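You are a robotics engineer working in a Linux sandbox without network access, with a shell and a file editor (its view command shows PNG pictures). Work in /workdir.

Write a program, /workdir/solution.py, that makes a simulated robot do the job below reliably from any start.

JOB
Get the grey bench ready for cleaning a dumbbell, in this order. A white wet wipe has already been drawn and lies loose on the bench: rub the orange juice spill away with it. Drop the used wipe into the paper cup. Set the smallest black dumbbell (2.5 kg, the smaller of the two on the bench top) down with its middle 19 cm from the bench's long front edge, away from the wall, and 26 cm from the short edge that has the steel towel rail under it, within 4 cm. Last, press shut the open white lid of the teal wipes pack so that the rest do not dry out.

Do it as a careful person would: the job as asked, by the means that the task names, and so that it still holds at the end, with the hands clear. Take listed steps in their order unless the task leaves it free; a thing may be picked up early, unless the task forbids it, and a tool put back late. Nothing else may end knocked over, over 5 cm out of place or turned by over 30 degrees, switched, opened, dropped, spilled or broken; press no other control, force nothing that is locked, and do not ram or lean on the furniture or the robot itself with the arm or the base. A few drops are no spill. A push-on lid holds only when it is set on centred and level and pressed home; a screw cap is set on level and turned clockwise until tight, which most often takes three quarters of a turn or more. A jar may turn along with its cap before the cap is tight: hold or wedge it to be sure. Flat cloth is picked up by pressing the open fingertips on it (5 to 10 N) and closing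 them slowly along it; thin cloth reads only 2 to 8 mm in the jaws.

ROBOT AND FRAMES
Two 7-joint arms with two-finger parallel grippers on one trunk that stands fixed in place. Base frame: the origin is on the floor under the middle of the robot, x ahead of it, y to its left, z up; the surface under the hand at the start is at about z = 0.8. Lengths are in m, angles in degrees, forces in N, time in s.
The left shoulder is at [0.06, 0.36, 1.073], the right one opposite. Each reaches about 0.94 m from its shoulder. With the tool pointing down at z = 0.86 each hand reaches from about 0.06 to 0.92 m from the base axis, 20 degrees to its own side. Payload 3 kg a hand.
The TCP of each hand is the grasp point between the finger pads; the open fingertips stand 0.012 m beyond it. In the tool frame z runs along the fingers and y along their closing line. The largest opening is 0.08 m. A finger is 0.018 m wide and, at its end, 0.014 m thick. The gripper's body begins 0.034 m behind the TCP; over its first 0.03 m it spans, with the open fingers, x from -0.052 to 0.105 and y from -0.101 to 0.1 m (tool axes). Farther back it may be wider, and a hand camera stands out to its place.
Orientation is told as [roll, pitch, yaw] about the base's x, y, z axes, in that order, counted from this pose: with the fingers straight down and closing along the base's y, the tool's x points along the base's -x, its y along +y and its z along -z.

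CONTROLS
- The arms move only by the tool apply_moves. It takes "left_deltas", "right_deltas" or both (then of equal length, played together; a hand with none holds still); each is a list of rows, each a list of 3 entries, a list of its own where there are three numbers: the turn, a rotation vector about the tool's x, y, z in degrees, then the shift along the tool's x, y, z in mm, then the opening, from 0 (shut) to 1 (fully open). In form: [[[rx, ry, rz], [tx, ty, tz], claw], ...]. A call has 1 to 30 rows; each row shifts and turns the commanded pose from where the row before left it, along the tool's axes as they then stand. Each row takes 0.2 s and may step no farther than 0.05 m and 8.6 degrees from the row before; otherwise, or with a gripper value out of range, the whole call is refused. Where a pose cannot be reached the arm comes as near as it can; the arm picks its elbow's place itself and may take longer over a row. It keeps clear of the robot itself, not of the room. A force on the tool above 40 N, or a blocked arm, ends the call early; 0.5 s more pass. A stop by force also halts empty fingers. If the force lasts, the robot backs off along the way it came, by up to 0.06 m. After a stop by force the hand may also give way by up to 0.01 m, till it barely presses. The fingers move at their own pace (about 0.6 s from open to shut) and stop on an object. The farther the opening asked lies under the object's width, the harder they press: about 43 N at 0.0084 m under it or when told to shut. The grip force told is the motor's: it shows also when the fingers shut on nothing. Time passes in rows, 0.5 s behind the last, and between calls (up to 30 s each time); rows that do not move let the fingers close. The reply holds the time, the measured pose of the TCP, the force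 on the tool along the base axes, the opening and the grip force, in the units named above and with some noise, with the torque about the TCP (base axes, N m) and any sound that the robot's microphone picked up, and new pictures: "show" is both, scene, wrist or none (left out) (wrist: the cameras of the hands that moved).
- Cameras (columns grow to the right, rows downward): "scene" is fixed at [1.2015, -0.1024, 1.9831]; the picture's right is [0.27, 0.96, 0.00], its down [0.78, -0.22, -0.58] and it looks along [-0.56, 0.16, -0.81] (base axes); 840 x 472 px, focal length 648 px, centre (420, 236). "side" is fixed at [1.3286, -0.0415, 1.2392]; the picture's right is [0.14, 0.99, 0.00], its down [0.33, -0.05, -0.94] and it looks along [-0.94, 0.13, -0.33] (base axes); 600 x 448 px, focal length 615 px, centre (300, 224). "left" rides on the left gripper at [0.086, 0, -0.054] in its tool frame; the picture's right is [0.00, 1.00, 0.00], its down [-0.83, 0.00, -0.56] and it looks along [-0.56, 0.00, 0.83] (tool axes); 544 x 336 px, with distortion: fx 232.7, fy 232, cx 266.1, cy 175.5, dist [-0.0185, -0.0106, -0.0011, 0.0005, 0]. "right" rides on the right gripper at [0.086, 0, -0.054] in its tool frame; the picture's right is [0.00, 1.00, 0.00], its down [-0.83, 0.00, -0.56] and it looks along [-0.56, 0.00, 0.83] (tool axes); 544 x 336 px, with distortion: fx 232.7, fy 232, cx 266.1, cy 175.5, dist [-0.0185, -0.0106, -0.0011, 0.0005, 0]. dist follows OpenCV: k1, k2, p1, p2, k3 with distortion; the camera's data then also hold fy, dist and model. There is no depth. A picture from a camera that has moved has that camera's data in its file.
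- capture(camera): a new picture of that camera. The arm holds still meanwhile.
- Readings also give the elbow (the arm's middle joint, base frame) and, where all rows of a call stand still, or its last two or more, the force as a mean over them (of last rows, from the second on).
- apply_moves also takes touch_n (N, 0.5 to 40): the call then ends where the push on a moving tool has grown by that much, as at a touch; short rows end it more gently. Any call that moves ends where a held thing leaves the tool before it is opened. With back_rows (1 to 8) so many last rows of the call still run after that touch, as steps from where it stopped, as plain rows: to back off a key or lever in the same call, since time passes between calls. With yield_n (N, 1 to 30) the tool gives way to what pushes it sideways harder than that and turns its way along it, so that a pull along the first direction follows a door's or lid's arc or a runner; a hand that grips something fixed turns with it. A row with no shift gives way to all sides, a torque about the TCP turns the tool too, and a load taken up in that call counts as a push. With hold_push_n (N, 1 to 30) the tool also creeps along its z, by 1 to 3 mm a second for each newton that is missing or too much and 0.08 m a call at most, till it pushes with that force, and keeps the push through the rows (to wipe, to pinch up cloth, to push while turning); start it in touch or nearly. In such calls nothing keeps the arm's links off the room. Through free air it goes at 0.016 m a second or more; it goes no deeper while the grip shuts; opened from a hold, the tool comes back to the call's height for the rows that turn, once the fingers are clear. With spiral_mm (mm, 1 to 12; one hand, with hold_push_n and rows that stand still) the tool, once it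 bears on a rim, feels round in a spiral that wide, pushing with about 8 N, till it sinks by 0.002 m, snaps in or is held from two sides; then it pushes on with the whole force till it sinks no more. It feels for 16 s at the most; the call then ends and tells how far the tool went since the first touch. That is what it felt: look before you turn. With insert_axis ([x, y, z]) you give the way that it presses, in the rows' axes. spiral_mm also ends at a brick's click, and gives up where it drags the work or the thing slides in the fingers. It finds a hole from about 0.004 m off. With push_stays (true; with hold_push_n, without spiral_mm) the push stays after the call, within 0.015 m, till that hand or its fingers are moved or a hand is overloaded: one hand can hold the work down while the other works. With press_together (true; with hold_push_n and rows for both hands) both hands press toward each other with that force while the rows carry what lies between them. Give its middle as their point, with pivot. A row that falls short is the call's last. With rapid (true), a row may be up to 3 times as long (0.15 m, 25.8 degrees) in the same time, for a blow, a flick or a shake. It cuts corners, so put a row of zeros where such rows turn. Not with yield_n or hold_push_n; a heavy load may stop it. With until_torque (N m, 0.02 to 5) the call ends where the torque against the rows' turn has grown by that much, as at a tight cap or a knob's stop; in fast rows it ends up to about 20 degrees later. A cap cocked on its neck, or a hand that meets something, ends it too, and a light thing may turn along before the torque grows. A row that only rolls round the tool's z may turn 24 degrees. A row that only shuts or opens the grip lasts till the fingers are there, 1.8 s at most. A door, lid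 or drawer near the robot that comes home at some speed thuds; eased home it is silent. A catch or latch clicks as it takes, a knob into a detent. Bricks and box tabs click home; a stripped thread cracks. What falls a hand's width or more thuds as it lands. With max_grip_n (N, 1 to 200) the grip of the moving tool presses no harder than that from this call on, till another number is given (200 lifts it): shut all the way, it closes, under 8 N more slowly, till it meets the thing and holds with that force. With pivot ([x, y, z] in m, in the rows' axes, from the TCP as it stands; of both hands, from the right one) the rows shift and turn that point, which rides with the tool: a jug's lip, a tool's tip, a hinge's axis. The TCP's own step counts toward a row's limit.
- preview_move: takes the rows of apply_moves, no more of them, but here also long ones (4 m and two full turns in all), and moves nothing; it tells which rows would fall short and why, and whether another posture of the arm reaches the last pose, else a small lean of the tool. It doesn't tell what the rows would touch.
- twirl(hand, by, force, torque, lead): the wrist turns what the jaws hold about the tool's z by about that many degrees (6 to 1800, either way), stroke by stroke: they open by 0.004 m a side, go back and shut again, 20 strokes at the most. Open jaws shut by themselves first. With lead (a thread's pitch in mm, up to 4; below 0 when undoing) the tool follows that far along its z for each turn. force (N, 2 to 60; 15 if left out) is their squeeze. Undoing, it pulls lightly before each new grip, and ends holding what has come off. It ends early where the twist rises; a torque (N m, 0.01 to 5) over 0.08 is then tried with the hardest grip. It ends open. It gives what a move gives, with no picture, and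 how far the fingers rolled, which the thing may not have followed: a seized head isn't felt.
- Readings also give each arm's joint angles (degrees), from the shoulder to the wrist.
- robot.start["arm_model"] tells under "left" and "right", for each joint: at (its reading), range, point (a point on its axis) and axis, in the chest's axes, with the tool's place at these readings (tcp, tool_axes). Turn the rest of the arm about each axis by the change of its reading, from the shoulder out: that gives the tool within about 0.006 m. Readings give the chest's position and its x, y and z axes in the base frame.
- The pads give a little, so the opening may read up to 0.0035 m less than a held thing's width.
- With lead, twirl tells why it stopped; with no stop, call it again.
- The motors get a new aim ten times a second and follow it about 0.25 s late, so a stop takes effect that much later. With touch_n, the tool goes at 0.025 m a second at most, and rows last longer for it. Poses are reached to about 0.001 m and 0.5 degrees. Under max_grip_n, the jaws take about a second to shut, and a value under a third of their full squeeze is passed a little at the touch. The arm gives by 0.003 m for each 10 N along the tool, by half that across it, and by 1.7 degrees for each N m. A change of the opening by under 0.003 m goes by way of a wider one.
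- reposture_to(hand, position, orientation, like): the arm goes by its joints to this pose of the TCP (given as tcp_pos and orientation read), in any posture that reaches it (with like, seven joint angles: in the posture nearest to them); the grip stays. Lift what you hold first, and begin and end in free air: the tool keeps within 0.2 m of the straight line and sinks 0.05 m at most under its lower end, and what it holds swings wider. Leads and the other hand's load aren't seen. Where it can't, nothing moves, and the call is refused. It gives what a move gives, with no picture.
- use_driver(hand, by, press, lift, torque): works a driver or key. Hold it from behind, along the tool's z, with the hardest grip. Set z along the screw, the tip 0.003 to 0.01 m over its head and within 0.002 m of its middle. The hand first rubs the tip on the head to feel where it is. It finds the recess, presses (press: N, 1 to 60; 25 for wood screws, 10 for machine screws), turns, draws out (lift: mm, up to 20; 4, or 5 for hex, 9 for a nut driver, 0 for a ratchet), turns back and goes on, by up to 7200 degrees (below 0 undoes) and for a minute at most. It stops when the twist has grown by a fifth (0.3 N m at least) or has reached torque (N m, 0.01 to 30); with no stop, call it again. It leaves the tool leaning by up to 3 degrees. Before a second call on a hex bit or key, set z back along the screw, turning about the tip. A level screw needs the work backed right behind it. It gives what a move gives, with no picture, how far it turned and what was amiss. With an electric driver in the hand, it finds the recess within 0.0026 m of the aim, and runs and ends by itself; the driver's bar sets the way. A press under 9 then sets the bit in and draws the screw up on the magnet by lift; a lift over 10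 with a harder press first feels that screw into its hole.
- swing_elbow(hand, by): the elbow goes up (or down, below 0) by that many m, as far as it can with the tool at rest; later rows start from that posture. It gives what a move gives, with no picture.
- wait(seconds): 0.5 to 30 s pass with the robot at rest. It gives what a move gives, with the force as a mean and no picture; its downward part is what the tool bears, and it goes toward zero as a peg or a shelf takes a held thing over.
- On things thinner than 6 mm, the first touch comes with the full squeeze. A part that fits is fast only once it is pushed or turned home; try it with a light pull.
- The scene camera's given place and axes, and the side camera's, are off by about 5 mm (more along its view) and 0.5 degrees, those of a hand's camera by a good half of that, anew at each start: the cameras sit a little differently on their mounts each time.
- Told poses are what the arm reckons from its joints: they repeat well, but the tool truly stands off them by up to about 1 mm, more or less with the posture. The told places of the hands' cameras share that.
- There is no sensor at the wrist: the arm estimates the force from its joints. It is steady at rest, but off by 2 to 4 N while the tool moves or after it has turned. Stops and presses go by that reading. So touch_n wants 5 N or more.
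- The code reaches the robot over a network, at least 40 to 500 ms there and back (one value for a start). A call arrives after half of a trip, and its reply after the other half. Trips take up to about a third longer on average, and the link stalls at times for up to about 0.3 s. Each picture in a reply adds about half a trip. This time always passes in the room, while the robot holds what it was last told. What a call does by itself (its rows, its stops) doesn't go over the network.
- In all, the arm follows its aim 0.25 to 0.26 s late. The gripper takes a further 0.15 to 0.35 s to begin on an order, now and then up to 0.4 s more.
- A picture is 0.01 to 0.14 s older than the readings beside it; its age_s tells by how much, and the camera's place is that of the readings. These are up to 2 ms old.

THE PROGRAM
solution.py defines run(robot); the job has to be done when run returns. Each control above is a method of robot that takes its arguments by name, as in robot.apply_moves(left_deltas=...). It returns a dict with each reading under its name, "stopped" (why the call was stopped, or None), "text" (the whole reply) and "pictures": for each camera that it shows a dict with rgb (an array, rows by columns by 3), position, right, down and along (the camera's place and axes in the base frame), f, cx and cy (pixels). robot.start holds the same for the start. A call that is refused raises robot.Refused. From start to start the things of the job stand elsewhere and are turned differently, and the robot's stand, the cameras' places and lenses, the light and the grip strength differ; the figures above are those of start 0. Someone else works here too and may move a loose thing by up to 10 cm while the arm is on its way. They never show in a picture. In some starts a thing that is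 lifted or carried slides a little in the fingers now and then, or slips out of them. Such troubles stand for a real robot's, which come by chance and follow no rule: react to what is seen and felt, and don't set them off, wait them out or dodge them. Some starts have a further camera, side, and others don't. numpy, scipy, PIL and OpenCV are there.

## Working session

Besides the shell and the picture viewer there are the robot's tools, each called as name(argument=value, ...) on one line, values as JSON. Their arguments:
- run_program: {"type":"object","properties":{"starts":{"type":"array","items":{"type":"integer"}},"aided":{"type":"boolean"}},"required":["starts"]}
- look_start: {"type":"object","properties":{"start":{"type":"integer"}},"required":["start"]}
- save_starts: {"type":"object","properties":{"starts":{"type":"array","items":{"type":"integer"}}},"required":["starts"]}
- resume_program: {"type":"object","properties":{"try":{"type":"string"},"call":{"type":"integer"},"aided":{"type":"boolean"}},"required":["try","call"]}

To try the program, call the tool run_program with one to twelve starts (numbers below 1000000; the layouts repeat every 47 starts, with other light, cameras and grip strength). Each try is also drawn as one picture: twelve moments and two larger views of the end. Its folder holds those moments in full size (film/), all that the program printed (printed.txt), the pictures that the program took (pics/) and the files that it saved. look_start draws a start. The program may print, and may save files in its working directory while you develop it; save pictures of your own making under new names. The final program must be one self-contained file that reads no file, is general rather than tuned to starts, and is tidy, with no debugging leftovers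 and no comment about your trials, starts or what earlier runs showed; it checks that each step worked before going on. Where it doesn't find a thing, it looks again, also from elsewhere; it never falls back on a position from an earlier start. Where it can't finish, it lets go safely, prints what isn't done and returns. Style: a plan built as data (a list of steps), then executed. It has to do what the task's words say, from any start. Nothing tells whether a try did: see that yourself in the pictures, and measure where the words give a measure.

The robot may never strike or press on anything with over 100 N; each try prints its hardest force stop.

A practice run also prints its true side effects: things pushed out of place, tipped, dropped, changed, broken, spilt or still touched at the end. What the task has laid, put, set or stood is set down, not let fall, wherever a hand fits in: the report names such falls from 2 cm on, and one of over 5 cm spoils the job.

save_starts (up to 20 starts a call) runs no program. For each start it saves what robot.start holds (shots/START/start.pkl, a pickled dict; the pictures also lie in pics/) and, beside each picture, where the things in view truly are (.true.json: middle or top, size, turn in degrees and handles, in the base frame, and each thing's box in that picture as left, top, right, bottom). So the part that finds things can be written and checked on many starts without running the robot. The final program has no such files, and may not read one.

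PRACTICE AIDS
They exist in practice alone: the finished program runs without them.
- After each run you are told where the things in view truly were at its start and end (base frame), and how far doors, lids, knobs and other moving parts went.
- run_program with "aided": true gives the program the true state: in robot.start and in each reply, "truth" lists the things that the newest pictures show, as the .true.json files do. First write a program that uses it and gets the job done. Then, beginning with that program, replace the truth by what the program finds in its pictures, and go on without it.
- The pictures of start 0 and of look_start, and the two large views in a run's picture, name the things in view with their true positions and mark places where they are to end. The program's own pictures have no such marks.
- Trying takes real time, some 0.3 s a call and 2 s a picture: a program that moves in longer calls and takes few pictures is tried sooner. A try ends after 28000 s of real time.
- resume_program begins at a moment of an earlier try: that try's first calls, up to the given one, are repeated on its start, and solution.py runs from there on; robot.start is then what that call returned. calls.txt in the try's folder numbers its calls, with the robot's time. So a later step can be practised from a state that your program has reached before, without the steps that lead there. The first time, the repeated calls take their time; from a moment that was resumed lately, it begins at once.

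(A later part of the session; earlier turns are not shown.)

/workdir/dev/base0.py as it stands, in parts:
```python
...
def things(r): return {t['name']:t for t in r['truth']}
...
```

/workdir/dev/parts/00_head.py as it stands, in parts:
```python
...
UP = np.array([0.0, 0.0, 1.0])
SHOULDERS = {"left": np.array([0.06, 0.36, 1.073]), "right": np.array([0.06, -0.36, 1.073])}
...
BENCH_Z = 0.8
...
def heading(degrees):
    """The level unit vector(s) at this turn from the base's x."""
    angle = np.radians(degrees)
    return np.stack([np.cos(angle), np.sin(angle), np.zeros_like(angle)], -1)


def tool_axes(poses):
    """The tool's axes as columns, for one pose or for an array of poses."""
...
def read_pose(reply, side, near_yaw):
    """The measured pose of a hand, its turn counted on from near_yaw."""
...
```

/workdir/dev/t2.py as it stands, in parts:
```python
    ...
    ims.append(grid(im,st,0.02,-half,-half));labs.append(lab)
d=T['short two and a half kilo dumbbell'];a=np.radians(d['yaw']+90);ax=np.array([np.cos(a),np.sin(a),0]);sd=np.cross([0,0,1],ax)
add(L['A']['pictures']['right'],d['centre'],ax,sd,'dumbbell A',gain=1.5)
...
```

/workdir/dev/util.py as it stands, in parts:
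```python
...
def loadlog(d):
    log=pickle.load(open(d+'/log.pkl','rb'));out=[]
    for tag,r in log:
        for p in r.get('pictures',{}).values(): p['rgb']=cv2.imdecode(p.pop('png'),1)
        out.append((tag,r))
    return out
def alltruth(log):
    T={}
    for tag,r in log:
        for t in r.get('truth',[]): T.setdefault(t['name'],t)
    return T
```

View /workdir/view/a.png

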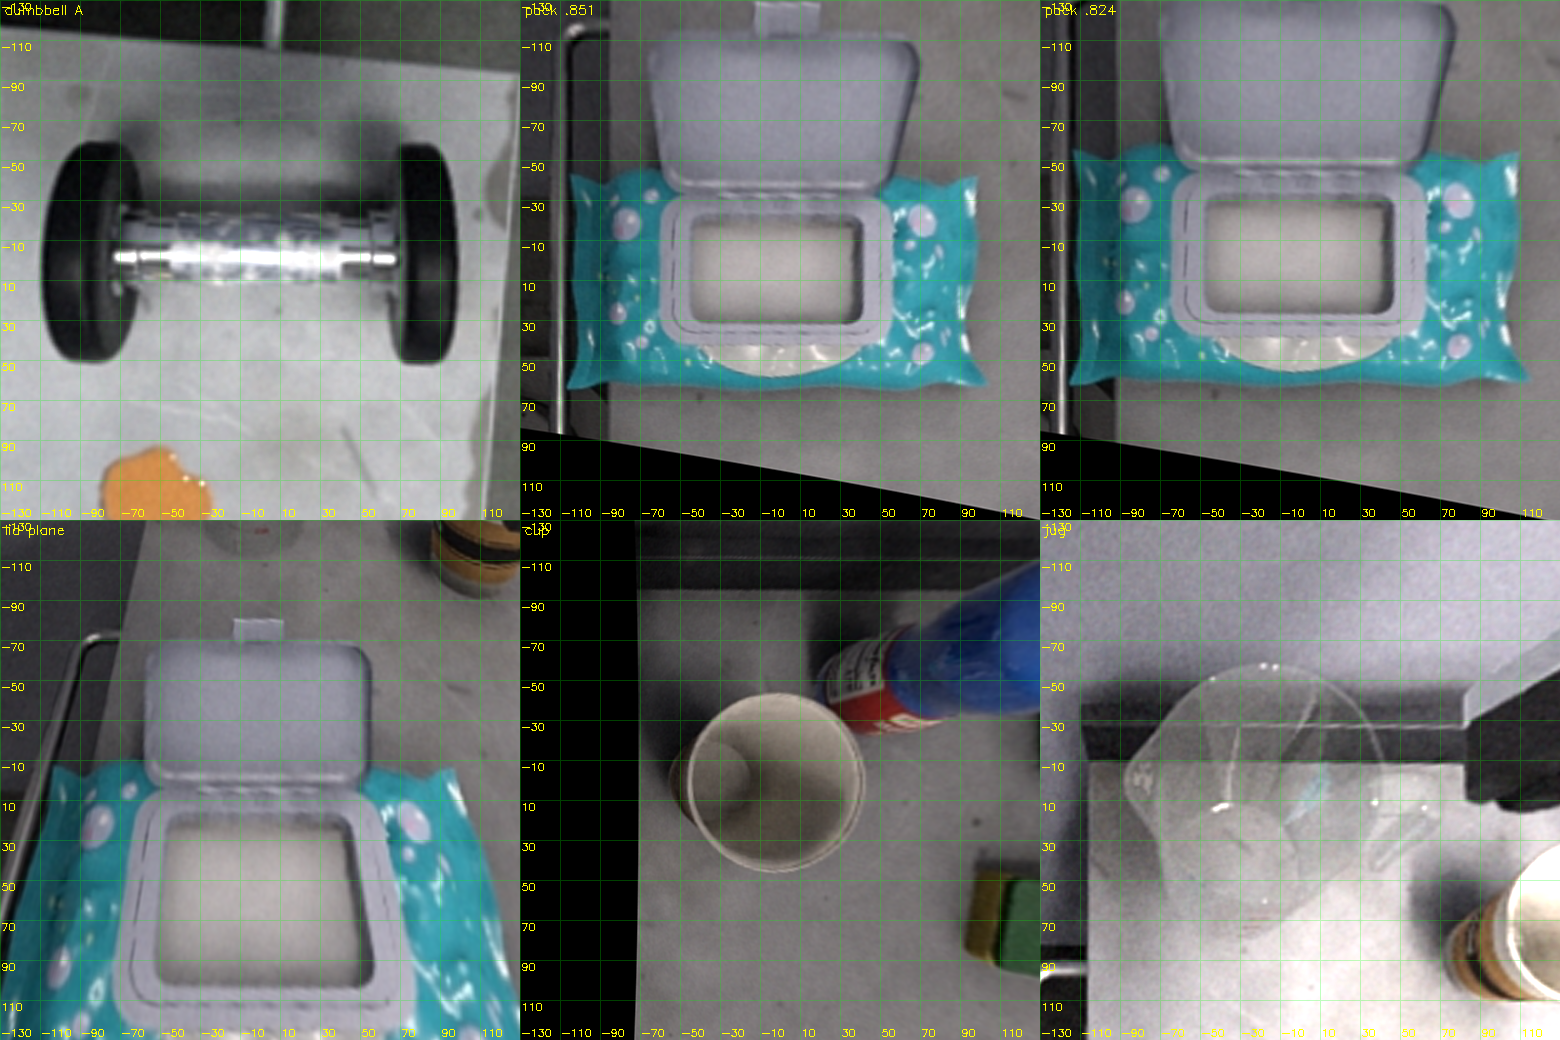

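```bash
cd /workdir; cat > dev/parts/10_things.py <<'E'
# The things on the bench. Each knows how far a point is from it, so that the hands can be kept off it.

def cylinder_distance(points, middle, axis, radius, half_length):
    offset = points - middle
    along = offset @ axis
    across = np.sqrt(np.maximum((offset ** 2).sum(-1) - along ** 2, 0)) - radius
    along = np.abs(along) - half_length
    return np.hypot(np.maximum(across, 0), np.maximum(along, 0)) + np.minimum(np.maximum(across, along), 0)


def box_distance(points, middle, axes, halves):
    beyond = np.abs((points - middle) @ np.transpose(axes)) - halves
    return np.linalg.norm(np.maximum(beyond, 0), axis=-1) + np.minimum(beyond.max(-1), 0)


@dataclass
class Bench:
    corner: np.ndarray  # where the long front edge meets the short edge with the rail
    yaw: float  # of the long edge
    width: float  # from the front edge to the wall

    def place(self, from_rail_edge, from_front_edge):
        return self.corner + from_rail_edge * heading(self.yaw) + from_front_edge * heading(self.yaw + 90)

    def inset(self, points):
        """How far inside the bench's outline the points lie."""
        along, across = ((points - self.corner) @ heading(self.yaw + turn) for turn in (0, 90))
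        return np.minimum(along, np.minimum(across, self.width - across))

    def distance(self, points):
        """To the wall."""
        return self.width - (points - self.corner) @ heading(self.yaw + 90)


@dataclass
class Upright:
    """A round thing that stands on the bench, given by the middle of its top."""
    top: np.ndarray
    radius: float

    def distance(self, points):
        half = (self.top[2] - BENCH_Z) / 2
        return cylinder_distance(points, self.top - half * UP, UP, self.radius, half)


@dataclass
class Dumbbell:
    middle: np.ndarray
    yaw: float  # of the handle
    RADIUS, INNER, OUTER, HANDLE = 0.054, 0.069, 0.0905, 0.018

    def discs(self):
        return [self.middle + side * (self.INNER + self.OUTER) / 2 * heading(self.yaw) for side in (-1, 1)]

    def distance(self, points):
        axis = heading(self.yaw)
        parts = [cylinder_distance(points, disc, axis, self.RADIUS, (self.OUTER - self.INNER) / 2)
                 for disc in self.discs()]
        return np.minimum.reduce(parts + [cylinder_distance(points, self.middle, axis, self.HANDLE, self.INNER)])


@dataclass
class Pack:
    middle: np.ndarray  # of the white frame on its top
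    yaw: float  # from the middle toward the hinge
    lid_angle: float
    HEIGHT, HALF_LENGTH, HALF_WIDTH = 0.05, 0.112, 0.057
    FRAME_HALF_LENGTH, HINGE, LID, LID_WITH_TAB = 0.057, 0.037, 0.070, 0.082

    def point(self, along, back, up=0.0):
        along, back, up = (np.asarray(part, float)[..., None] for part in (along, back, up))
        return self.middle + along * heading(self.yaw - 90) + back * heading(self.yaw) + up * UP

    def on_lid(self, along, out, angle):
        """A point that lies this far out from the hinge on the lid, were the lid open by this angle."""
        return self.point(along, self.HINGE - out * np.cos(np.radians(angle)), out * np.sin(np.radians(angle)))

    def distance(self, points):
        along = heading(self.yaw - 90)
        body = box_distance(points, self.point(0, 0, -self.HEIGHT / 2), [along, heading(self.yaw), UP],
                            [self.HALF_LENGTH, self.HALF_WIDTH, self.HEIGHT / 2])
        out = self.on_lid(0, 1, self.lid_angle) - self.on_lid(0, 0, 0)
        lid = box_distance(points, self.on_lid(0, self.LID_WITH_TAB / 2, self.lid_angle),
                           [along, out, np.cross(along, out)], [self.FRAME_HALF_LENGTH, self.LID_WITH_TAB / 2, 0.006])
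        return np.minimum(body, lid)


@dataclass
class Patch:
    """Something flat or soft, given by the points of the bench that it covers."""
    points: np.ndarray

    @property
    def middle(self):
        return self.points.mean(0)

    def span(self, yaw):
        """How far it reaches from its middle, backward and forward along this heading."""
        return np.percentile((self.points - self.middle) @ heading(yaw), [0.5, 99.5])


CUP_HEIGHT, CUP_RADIUS = 0.112, 0.0445
JUG_HEIGHT, JUG_RADIUS, JUG_HANDLE = 0.145, 0.059, 0.088


E
cat > dev/parts/20_view.py <<'E'
# Pictures.

WORK_AREA = ((0.15, 1.0), (-0.4, 0.7))


def plane(xs, ys, z, step):
    """A grid of points at this height; its first index runs along x."""
    x, y = np.meshgrid(np.arange(*xs, step), np.arange(*ys, step), indexing="ij")
    return np.stack([x, y, np.full_like(x, z)], -1)


def around(place, reach):
    return (place[0] - reach, place[0] + reach), (place[1] - reach, place[1] + reach)


def corners(xs, ys, zs):
    return np.array(list(itertools.product(xs, ys, zs)), float)


def ramp(values, low, high):
    return np.clip((values - low) / (high - low), 0, 1)


class View:
    """One picture, with its colours set so that the bench is a grey of 1, and with the robot's own parts left out."""

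    def __init__(self, reply, camera, grey=None):
        picture = reply["pictures"][camera]
        self.place = np.array(picture["position"], float)
        self.axes = np.array([picture["right"], picture["down"], picture["along"]], float)
        self.focal = np.array([picture["f"], picture.get("fy", picture["f"])])
        self.centre = np.array([picture["cx"], picture["cy"]])
        self.distortion = picture.get("dist", np.zeros(5))
        rgb = np.asarray(picture["rgb"], np.float32)
        self.usable = np.ones(rgb.shape[:2], np.uint8)
        for side in SHOULDERS:
            self._hide_arm(reply, side, fingers_only=side == camera)
        if grey is None:
            colours = self.at(rgb, plane((0.4, 0.9), (-0.1, 0.45), BENCH_Z, 0.01)).reshape(-1, 3)
            grey = np.nanmedian(colours, 0) if np.isfinite(colours).any() else np.median(rgb, (0, 1))
        self.grey = grey
        rgb = (rgb / grey).astype(np.float32)
        self.light = np.log(rgb.mean(-1) + 0.08) - np.float32(np.log(1.08))
        hue, saturation, value = cv2.split(cv2.cvtColor(cv2.GaussianBlur(rgb, (0, 0), 0.6), cv2.COLOR_RGB2HSV))
        coloured = ramp(saturation, 0.22, 0.45) * ramp(value, 0.2, 0.35)

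        def hued(middle, width):
            return coloured * ramp(np.abs((hue - middle + 180) % 360 - 180), width + 8, width)

        self.orange, self.teal = hued(28, 10), hued(183, 14)
        self.gaudy = np.maximum.reduce([hued(358, 8), hued(125, 25), hued(220, 12)]) * ramp(saturation, 0.4, 0.5)
        self.dark = ramp(self.light, -0.65, -1.05) * (1 - coloured)
        self.plain = 1 - coloured

    def _hide_arm(self, reply, side, fingers_only):
        hand = read_pose(reply, side, 0)
        axes, gap = tool_axes(hand), reply[side + "_width"] / 2
        for sign in (-1, 1):
            tip = corners([-0.012, 0.012], sign * np.array([gap - 0.002, gap + 0.017]), [0.015])
            root = corners([-0.014, 0.014], sign * np.array([gap - 0.002, gap + 0.03]), [-0.04])
            self.hide(hand[:3] + np.vstack([tip, root]) @ axes.T)
        if not fingers_only:
            self.hide(hand[:3] + corners([-0.055, 0.12], [-0.11, 0.11], [-0.03, -0.16]) @ axes.T)
            joints = [hand[:3] - 0.16 * axes[:, 2], hand[:3] - 0.25 * axes[:, 2], reply[side + "_elbow"],
                      SHOULDERS[side], SHOULDERS[side] - 0.3 * UP]
            for start, end in zip(joints, joints[1:]):
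                for point in np.linspace(start, end, 6):
                    self.hide(point + corners(*[[-0.075, 0.075]] * 3))

    def hide(self, points):
        """Leaves out what lies behind the solid that these points span."""
        ahead = points[(points - self.place) @ self.axes[2] > 0.01]
        if len(ahead) > 2:
            outline = cv2.convexHull(np.clip(self.pixels(ahead), -5000, 5000).astype(np.int32))
            cv2.fillConvexPoly(self.usable, outline, 0)

    def pixels(self, points):
        x, y, depth = np.moveaxis((points - self.place) @ self.axes.T, -1, 0)
        x, y = x / np.maximum(depth, 1e-6), y / np.maximum(depth, 1e-6)
        k1, k2, p1, p2, k3 = self.distortion
        square = np.minimum(x * x + y * y, 2.5)
        radial = 1 + square * (k1 + square * (k2 + square * k3))
        bent = np.stack([x * radial + p2 * square, y * radial + p1 * square], -1)
        bent += np.stack([x, y], -1) * np.clip(2 * (p1 * y + p2 * x), -0.02, 0.02)[..., None]
        return bent * self.focal + self.centre

    def at_pixels(self, image, pixels):
        """The image's values there, or NaN where the picture shows nothing of use."""
        count = pixels.size // 2
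        padded = np.full((-(-count // 1024) * 1024, 2), -9, np.float32)
        padded[:count] = np.clip(pixels.reshape(-1, 2), -9, 5000)
        padded = padded.reshape(-1, 1024, 2)
        values = cv2.remap(image.astype(np.float32, copy=False), padded, None, cv2.INTER_LINEAR,
                           borderMode=cv2.BORDER_REPLICATE)
        values[cv2.remap(self.usable, padded, None, cv2.INTER_NEAREST) == 0] = np.nan
        return values.reshape((-1,) + image.shape[2:])[:count].reshape(pixels.shape[:-1] + image.shape[2:])

    def at(self, image, points):
        return self.at_pixels(image, self.pixels(points))


def known_mean(values, axis=None, least=1):
    """The mean of the values that are known, or 0 where there are none; fewer than `least` count for less."""
    return np.nansum(values, axis) / np.maximum(np.isfinite(values).sum(axis), least)


def seen(views, feature, points, least=1):
    """How strongly the views show this feature at these points."""
    return known_mean(np.array([view.at(getattr(view, feature), points) for view in views]), 0, least)


def peaks(scores, count, apart):
    """The indices of the highest local maxima."""
    tops = np.argwhere(scores == ndimage.maximum_filter(scores, apart))
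    return [tuple(index) for index in tops[np.argsort(-scores[tuple(tops.T)])[:count]]]


def climb(score, start, steps):
    """The nearest maximum of score, and its height."""
    start = np.array(start, float)
    found = optimize.minimize(lambda shift: -score(start + shift * steps), np.zeros(len(start)), method="Nelder-Mead",
                              options={"initial_simplex": np.vstack([np.zeros(len(start)), np.eye(len(start))]),
                                       "xatol": 0.03, "fatol": 1e-3, "maxfev": 120})
    return start + found.x * steps, -found.fun


E
cat > dev/parts/30_find.py <<'E'
# Finding things. Each finder gives None where the views do not show its thing beyond doubt.

def find_bench(views):
    """Fits the front edge, the short edge on the robot's side and the dark strip along the wall."""
    step, pivot = 0.002, np.array([0.5, 0.0, BENCH_Z])

    def brightening(yaw, along, across):
        """For each line across this heading, how evenly the picture gets lighter over it, near it and farther off."""
        points = pivot + along[:, None, None] * heading(yaw) + across[None, :, None] * heading(yaw + 90)
        gains = []
        for view in views:
            light = view.at(view.light, points)
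            both = []
            for width in (3, 15):
                smooth = cv2.filter2D(light, -1, np.r_[-np.ones(width), 0, np.ones(width)][:, None] / width)
                both.append(np.clip(smooth, -0.4, 0.4))
            gains.append(np.where(both[0] * both[1] > 0, np.sign(both[0]) * np.minimum(*np.abs(both)), 0 * both[0]))
        return known_mean(np.array(gains), (0, 2), least=len(across) // 2)

    def crest(profile, offsets):
        best = int(np.argmax(profile))
        near = slice(max(best - 3, 0), best + 4)
        return np.average(offsets[near], weights=np.maximum(profile[near] - profile[best] / 2, 1e-9)), profile[best]

    def edges(yaw):
        ys, xs = np.arange(-0.4, 0.1, step), np.arange(-0.35, 0.1, step)
        front, front_score = crest(brightening(yaw + 90, ys, -np.arange(-0.1, 0.35, 0.006)), ys)
        short, short_score = crest(brightening(yaw, xs, front + np.arange(0.01, 0.5, 0.006)), xs)
        return short, front, short_score, front_score

    yaw = max(np.arange(-12.0, 12.1, 1.5), key=lambda turn: sum(edges(turn)[2:]))
    yaw = max(yaw + np.arange(-0.75, 0.8, 0.25), key=lambda turn: sum(edges(turn)[2:]))
    short, front, short_score, front_score = edges(yaw)
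    ys = front + np.arange(0.5, 1.0, step)
    back, back_score = crest(-brightening(yaw + 90, ys, -short - np.arange(0.02, 0.5, 0.006)), ys)
    DEBUG["bench"] = short_score, front_score, back_score
    if min(short_score, front_score, back_score) < 0.08:
        return None
    return Bench(pivot + short * heading(yaw) + front * heading(yaw + 90), yaw, back - front)


def dumbbell_outline(views, dumbbell, reach):
    """How well the outlines of the two discs lie on edges that are dark within, from 0 to 1."""
    turns = np.radians(np.arange(0, 360, 7.5))[:, None]
    ring = np.cos(turns) * heading(dumbbell.yaw + 90) + np.sin(turns) * UP
    half = (dumbbell.OUTER - dumbbell.INNER) / 2
    profile = [(-half, -0.003), (0.003 - half, 0), (half - 0.003, 0), (half, -0.003)]
    shape = np.vstack([ring * (dumbbell.RADIUS + bevel) + along * heading(dumbbell.yaw) for along, bevel in profile])
    gains = []
    for view, disc in itertools.product(views, dumbbell.discs()):
        hull = cv2.convexHull(np.clip(view.pixels(disc + shape), -3000, 3000).astype(np.float32))[:, 0]
        hull = np.vstack([hull, hull[:1]])
        run = np.r_[0, np.cumsum(np.linalg.norm(np.diff(hull, axis=0), axis=1))]
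        marks = np.linspace(0, run[-1], 48, endpoint=False)
        outline = np.stack([np.interp(marks, run, hull[:, i]) for i in (0, 1)], -1)
        out = (np.roll(outline, -1, 0) - np.roll(outline, 1, 0))[:, ::-1] * [1, -1]
        out /= np.maximum(np.linalg.norm(out, axis=1, keepdims=True), 1e-9)
        size = max(reach * view.focal[0] / np.linalg.norm(disc - view.place), 1.5)
        light = view.at_pixels(view.light, outline + size * np.array([-1, -0.6, -0.2, 0.2, 0.6, 1])[:, None, None] * out)
        shade = np.exp(np.minimum(light, 0))
        gains.append(np.clip(shade[3:].mean(0) - shade[:3].mean(0), -0.1, 0.6) * (light[0] < -0.6))
    return known_mean(np.array(gains), least=70) / 0.6


def find_dumbbell(views, bench, area=WORK_AREA):
    """Looks for two black discs of the small dumbbell's size with a bright handle between them."""
    step, yaws = 0.008, np.arange(0, 180, 6.0)
    grid = plane(*area, BENCH_Z + Dumbbell.RADIUS, step)
    disc = np.mean([seen(views, "dark", grid + lift * UP) for lift in (-0.04, -0.028, 0.028, 0.038, 0.048)], 0)
    disc *= bench.inset(grid) > -0.01
    bright = 1 - seen(views, "dark", grid + 0.01 * UP)

    def shifted(image, yaw, by):
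        return ndimage.shift(image, -by * heading(yaw)[:2] / step, order=1)

    apart = (Dumbbell.INNER + Dumbbell.OUTER) / 2
    scores = np.array([shifted(disc, yaw, apart) * shifted(disc, yaw, -apart)
                       * np.mean([shifted(bright, yaw, by) for by in (-0.03, 0, 0.03)], 0) for yaw in yaws])

    def built(numbers):
        return Dumbbell(np.array([numbers[0], numbers[1], grid[0, 0, 2]]), numbers[2])

    fits = [climb(lambda numbers: dumbbell_outline(views, built(numbers), 0.012), [*grid[i, j, :2], yaws[turn]],
                  np.array([0.006, 0.006, 5])) for turn, i, j in peaks(scores, 3, 5) if scores[turn, i, j] > 0.15]
    if not fits:
        return None
    numbers, score = climb(lambda numbers: dumbbell_outline(views, built(numbers), 0.003),
                           max(fits, key=lambda fit: fit[1])[0], np.array([0.002, 0.002, 1.5]))
    DEBUG["dumbbell"] = score, scores.max()
    return built(numbers) if score > 0.2 else None


def ring_scores(views, area, z, radius, contrast, step=0.002):
    """For each point of a grid at this height, how much of a ring of this radius is lighter than what is just outside."""
    margin = radius + 0.01
    grid = plane(*[(low - margin, high + margin) for low, high in area], z, step)
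    total, count = np.zeros(grid.shape[:2], np.float32), np.zeros(grid.shape[:2], np.float32)
    for view in views:
        light = view.at(view.light, grid)
        for out in heading(np.arange(0, 360, 10.0))[:, 1::-1] / step:
            inner, outer = (cv2.warpAffine(light, np.c_[np.eye(2), -by * out], light.shape[::-1], borderValue=np.nan)
                            for by in (radius - 0.0015, radius + 0.003))
            gain = np.clip((inner - outer) / contrast, -1, 1)
            total += np.nan_to_num(gain)
            count += np.isfinite(gain)
    return grid, total / np.maximum(count, 27 * min(len(views), 2))


def rim_fit(views, top, radius, contrast):
    """Moves the middle of a light rim onto the pictures' rim, and tells how much of it is there."""
    out = heading(np.arange(0, 360, 5.0))

    def score(middle):
        rings = np.array([*middle, top[2]]) + (radius + np.array([-0.002, -0.001, 0.001, 0.0025]))[:, None, None] * out
        light = np.array([view.at(view.light, rings) for view in views])
        return known_mean(np.tanh((light[:, :2].mean(1) - light[:, 2:].mean(1)) / contrast), least=40)

    middle, best = climb(score, top[:2], np.array([0.0015, 0.0015]))
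    return np.array([*middle, top[2]]), best


def find_cup(views, bench, area=WORK_AREA):
    """Looks for the white rim of the paper cup, at the cup's height."""
    grid, scores = ring_scores(views, area, BENCH_Z + CUP_HEIGHT, CUP_RADIUS, 0.2)
    scores *= bench.inset(grid) > 0.02
    top, score = max((rim_fit(views, grid[index], CUP_RADIUS, 0.15) for index in peaks(scores, 3, 9)),
                     key=lambda fit: fit[1])
    DEBUG["cup"] = score, [scores[i] for i in peaks(scores, 3, 9)]
    return Upright(top, CUP_RADIUS) if score > 0.5 else None


def find_jug(views, bench):
    """Looks for the faint rim of the clear jug. Gives the jug and its handle."""
    grid, scores = ring_scores(views, WORK_AREA, BENCH_Z + JUG_HEIGHT, JUG_RADIUS + 0.001, 0.03)
    scores *= bench.inset(grid) > 0.03
    DEBUG["jug"] = [(grid[i][:2], scores[i]) for i in peaks(scores, 3, 15)]


E
cat > dev/pt.py <<'E'
import sys,time,glob; sys.path.insert(0,'dev')
from util import *
src=''.join(open(f).read() for f in sorted(glob.glob('dev/parts/[0-3]*.py')))
DEBUG={}
exec(src)
def views_of(log,pairs,greys):
    L=dict(log);out=[]
    for tag,cam in pairs:
        v=View(L[tag],cam,greys.get(cam));greys.setdefault(cam,v.grey);out.append(v)
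    return out
SURVEY=[('B','left'),('B','right'),('A','left'),('A','right')]
def f3(x): return np.array2string(np.array(x,float),precision=2,suppress_small=True)
def mm(x): return np.array2string(np.array(x)*1000,precision=1,suppress_small=True)
def timed(f,*a,**k):
    t=time.process_time();r=f(*a,**k);DEBUG['t']=round(time.process_time()-t,1);return r
E
cat > dev/t3.py <<'E'
exec(open('dev/pt.py').read())
for d in sorted(glob.glob('runs/007_*')):
    log=loadlog(d);T=alltruth(log);g={};V=views_of(log,SURVEY,g)
    b=T['cleaning bench top']['top'];o=np.array([b[0]-.7,b[1]-.38,.8])
    B=timed(find_bench,V);print(d,'bench',mm(B.corner-o),B.yaw,round(B.width,3),f3(DEBUG['bench']),DEBUG['t'])
    t=T['short two and a half kilo dumbbell']
    for nm,vs,area in(('survey',V,WORK_AREA),('high',views_of(log,[('high1','right')],g),around(t['centre'],0.25)),('low',views_of(log,[('low1','right')],g),around(t['centre'],0.15))):
        D=timed(find_dumbbell,vs,B,area);print('   db',nm,D and (mm(D.middle-t['centre']),round((D.yaw-t['yaw'])%180-90,1)),f3(DEBUG['dumbbell']),DEBUG['t'])
    t=T['paper cup']
    for nm,vs,area in(('survey',V,WORK_AREA),('high',views_of(log,[('high1','left')],g),around(t['centre'],0.15))):
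        C=timed(find_cup,vs,B,area);print('   cup',nm,C and mm((C.top-t['centre'])[:2]),f3(DEBUG['cup'][0]),f3(DEBUG['cup'][1]),DEBUG['t'])
    timed(find_jug,V,B);print('   jug',[(mm(p-np.array(T['measuring jug']['centre'][:2])),round(float(s),2)) for p,s in DEBUG['jug']])
E
python3 dev/t3.py
```

```text
runs/007_start1 bench [-0.8 -0.2  0. ] 0.0 0.766 [0.31 0.27 0.23] 0.2
   db survey ('[-2.  -0.6  0. ]', np.float64(1.4)) [0.33 0.99] 0.5
   db high ('[-15.8  75.1   0. ]', np.float64(-12.4)) [0.23 1.  ] 0.1
   db low ('[ 0.5 -0.1  0. ]', np.float64(0.8)) [0.56 0.99] 0.1
   cup survey None 0.47 [0.54 0.53 0.47] 0.6
   cup high [-3.5 -2.5] 0.73 [0.77 0.47 0.42] 0.0
   jug [('[ -14. -135.]', 0.57), ('[ 520. -227.]', 0.56), ('[462. -85.]', 0.55)]
runs/007_start12 bench [ 2.9 -2.6  0. ] 0.25 0.764 [0.29 0.32 0.27] 0.2
   db survey ('[ 1.1 -0.6  0. ]', np.float64(-0.4)) [0.32 0.99] 0.5
   db high ('[0.8 3.3 0. ]', np.float64(-0.2)) [0.65 1.  ] 0.1
   db low ('[0.5 3.5 0. ]', np.float64(-0.0)) [0.63 1.  ] 0.1
   cup survey [-2.  -1.5] 0.53 [0.65 0.63 0.43] 0.6
   cup high [-2.3 -5. ] 0.91 [0.94 0.44 0.39] 0.0
   jug [('[ -34. -275.]', 0.54), ('[546. -91.]', 0.49), ('[ 400. -129.]', 0.48)]
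runs/007_start15 bench [4.4 3.9 0. ] 0.0 0.754 [0.34 0.25 0.22] 0.2
   db survey ('[0.2 3.  0. ]', np.float64(0.1)) [0.38 0.8 ] 0.5
   db high ('[-3.6  2.7  0. ]', np.float64(-0.1)) [0.69 1.  ] 0.2
   db low ('[-3.5  3.   0. ]', np.float64(-0.2)) [0.75 0.99] 0.1
   cup survey [ 1.3 -2.7] 0.56 [0.62 0.51 0.49] 0.6
   cup high [ 6.3 -5.4] 0.78 [0.75 0.52 0.45] 0.0
   jug [('[ 354. -303.]', 0.63), ('[546. -73.]', 0.62), ('[ 536. -231.]', 0.56)]
runs/007_start18 bench [1.  0.2 0. ] 0.0 0.761 [0.24 0.27 0.27] 0.2
   db survey ('[-0.3 -1.4  0. ]', np.float64(0.8)) [0.38 0.98] 0.4
   db high ('[-0.6  1.3  0. ]', np.float64(0.9)) [0.61 1.  ] 0.2
   db low ('[-1.1  2.1  0. ]', np.float64(0.7)) [0.63 0.97] 0.1
   cup survey [ 0.8 -4.6] 0.8 [0.84 0.5  0.47] 0.6
   cup high [ 2.9 -3.1] 0.76 [0.76 0.56 0.46] 0.0
   jug [('[108. -93.]', 0.61), ('[ 46. -63.]', 0.52), ('[ 538. -283.]', 0.49)]
runs/007_start19 bench [-2.6  6.5  0. ] -0.75 0.758 [0.31 0.27 0.27] 0.2
   db survey ('[ 1.3 -6.3  0. ]', np.float64(0.1)) [0.36 0.96] 0.5
   db high ('[1.6 1.4 0. ]', np.float64(-0.5)) [0.31 1.  ] 0.1
   db low ('[0.7 4.  0. ]', np.float64(0.3)) [0.35 0.98] 0.1
   cup survey None 0.4 [0.43 0.43 0.4 ] 0.7
   cup high [ 0.8 -2.9] 0.76 [0.76 0.43 0.41] 0.0
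   jug [('[548. -95.]', 0.58), ('[ 530. -221.]', 0.58), ('[ 526. -245.]', 0.57)]
runs/007_start54 bench [0.5 0.2 0. ] 0.25 0.765 [0.25 0.18 0.31] 0.3
   db survey ('[-1.1 -1.6  0. ]', np.float64(1.7)) [0.28 0.91] 0.5
   db high ('[0.5 1.7 0. ]', np.float64(0.3)) [0.55 1.  ] 0.1
   db low ('[-0.7  2.2  0. ]', np.float64(0.5)) [0.55 1.  ] 0.1
   cup survey [-5.5 -0.2] 0.9 [0.96 0.47 0.4 ] 0.7
   cup high [-2.9 -0. ] 0.93 [0.94 0.46 0.4 ] 0.0
   jug [('[460. -83.]', 0.58), ('[254. -51.]', 0.57), ('[516. -73.]', 0.55)]
runs/007_start56 bench [ 2.7 -5.8  0. ] 0.75 0.764 [0.22 0.27 0.3 ] 0.3
   db survey ('[-0.7 -2.   0. ]', np.float64(0.6)) [0.34 0.82] 0.4
   db high ('[ 1.6 -0.5  0. ]', np.float64(0.0)) [0.57 0.99] 0.1
   db low ('[1.9 0.1 0. ]', np.float64(0.3)) [0.63 0.97] 0.1
   cup survey [-2.  -3.2] 0.63 [0.73 0.53 0.48] 0.6
   cup high [ 1.3 -3.9] 0.76 [0.75 0.51 0.5 ] 0.0
   jug [('[538. -69.]', 0.6), ('[ 348. -215.]', 0.56), ('[ 380. -371.]', 0.56)]
runs/007_start8 bench [-3.9 -0.   0. ] 0.25 0.764 [0.23 0.25 0.25] 0.2
   db survey ('[-5.7  0.2  0. ]', np.float64(0.3)) [0.49 0.88] 0.5
   db high ('[-2.6 -3.3  0. ]', np.float64(0.6)) [0.74 1.  ] 0.1
   db low ('[-2.8 -2.4  0. ]', np.float64(0.3)) [0.71 0.97] 0.2
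   cup survey [-3.7 -3.2] 0.85 [0.89 0.44 0.43] 0.7
   cup high [-1.4 -2.2] 0.89 [0.82 0.52 0.5 ] 0.0
   jug [('[458. -93.]', 0.53), ('[  16. -583.]', 0.51), ('[440. -97.]', 0.51)]
```

```bash
cd /workdir; ls dev dev/parts runs; cat dev/parts/00_head.py
```

```text
dev:
base0.py
e1.py
e2.py
e3.py
e4.py
e5.py
mont.py
parts
pt.py
t1.py
t2.py
t3.py
table.py
util.py

dev/parts:
00_head.py
10_things.py
20_view.py
30_find.py

runs:
002_start1
003_start0
004_start0
005_start0
006_start0
007_start1
007_start12
007_start15
007_start18
007_start19
007_start54
007_start56
007_start8
"""Gets the bench ready: rubs the juice away, bins the wipe, places the small dumbbell, shuts the wipes pack.

Lengths are in m, angles in degrees, forces in N, all in the robot's base frame. A tool pose is six numbers:
x, y, z, the turn about the vertical, and the degrees by which the top of the hand leans toward x and toward y.
"""
import itertools
from dataclasses import dataclass

import cv2
import numpy as np
from scipy import ndimage, optimize
from scipy.spatial.transform import Rotation

# The robot.
DOWN = np.diag([-1.0, 1.0, -1.0])
UP = np.array([0.0, 0.0, 1.0])
SHOULDERS = {"left": np.array([0.06, 0.36, 1.073]), "right": np.array([0.06, -0.36, 1.073])}
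CAMERA = np.array([0.086, 0.0, -0.054])
FINGERTIP = 0.012
FULL_OPENING = 0.08

BENCH_Z = 0.8


def pose(position, yaw=0.0, lean=(0.0, 0.0)):
    return np.array([*position, yaw, *lean], float)


def heading(degrees):
    """The level unit vector(s) at this turn from the base's x."""
    angle = np.radians(degrees)
    return np.stack([np.cos(angle), np.sin(angle), np.zeros_like(angle)], -1)


def tool_axes(poses):
    """The tool's axes as columns, for one pose or for an array of poses."""
    poses = np.asarray(poses, float)
    flat = poses.reshape(-1, 6)
    zero = np.zeros(len(flat))
    lean = Rotation.from_rotvec(np.c_[-flat[:, 5], flat[:, 4], zero], degrees=True)
    turn = Rotation.from_rotvec(np.c_[zero, zero, flat[:, 3]], degrees=True)
    return ((lean * turn).as_matrix() @ DOWN).reshape(poses.shape[:-1] + (3, 3))


def read_pose(reply, side, near_yaw):
    """The measured pose of a hand, its turn counted on from near_yaw."""
    turned = Rotation.from_euler("xyz", reply[side + "_orientation"], degrees=True)
    top = turned.apply(UP)
    lean = top[:2] / max(np.hypot(*top[:2]), 1e-9) * np.degrees(np.arccos(np.clip(top[2], -1, 1)))
    ahead = (Rotation.from_rotvec([lean[1], -lean[0], 0], degrees=True) * turned).apply([1, 0, 0])
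    yaw = np.degrees(np.arctan2(ahead[1], ahead[0]))
    return pose(reply[side + "_tcp_pos"], near_yaw + (yaw - near_yaw + 180) % 360 - 180, lean)


def pitched(position, yaw, pitch):
    """A pose that leans so that the hand's camera rises by this pitch."""
    return pose(position, yaw, pitch * heading(yaw)[:2])


def eye_at(place, yaw, pitch):
    """The pose that puts the hand's camera at this place; at a pitch of 34 it looks straight down."""
    result = pitched(place, yaw, pitch)
    result[:3] -= tool_axes(result) @ CAMERA
    return result


def raised(start, by):
    return start + [0, 0, by, 0, 0, 0]


def between(start, end, step, turn=8.0):
    """Evenly spaced poses after start, up to and with end."""
    change = end - start
    count = max(np.linalg.norm(change[:3]) / step, np.linalg.norm(change[3:]) * 1.03 / turn, 1)
    return list(np.linspace(start, end, int(np.ceil(count - 1e-6)) + 1)[1:])


def rows_through(start, poses, claw):
    """The rows of apply_moves that lead from start through these poses."""
    chain = np.array([start, *poses])
    axes = tool_axes(chain)
    return [[Rotation.from_matrix(axes[i].T @ axes[i + 1]).as_rotvec(degrees=True).tolist(),
             (axes[i].T @ (chain[i + 1, :3] - chain[i, :3]) * 1000).tolist(), claw] for i in range(len(poses))]
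```

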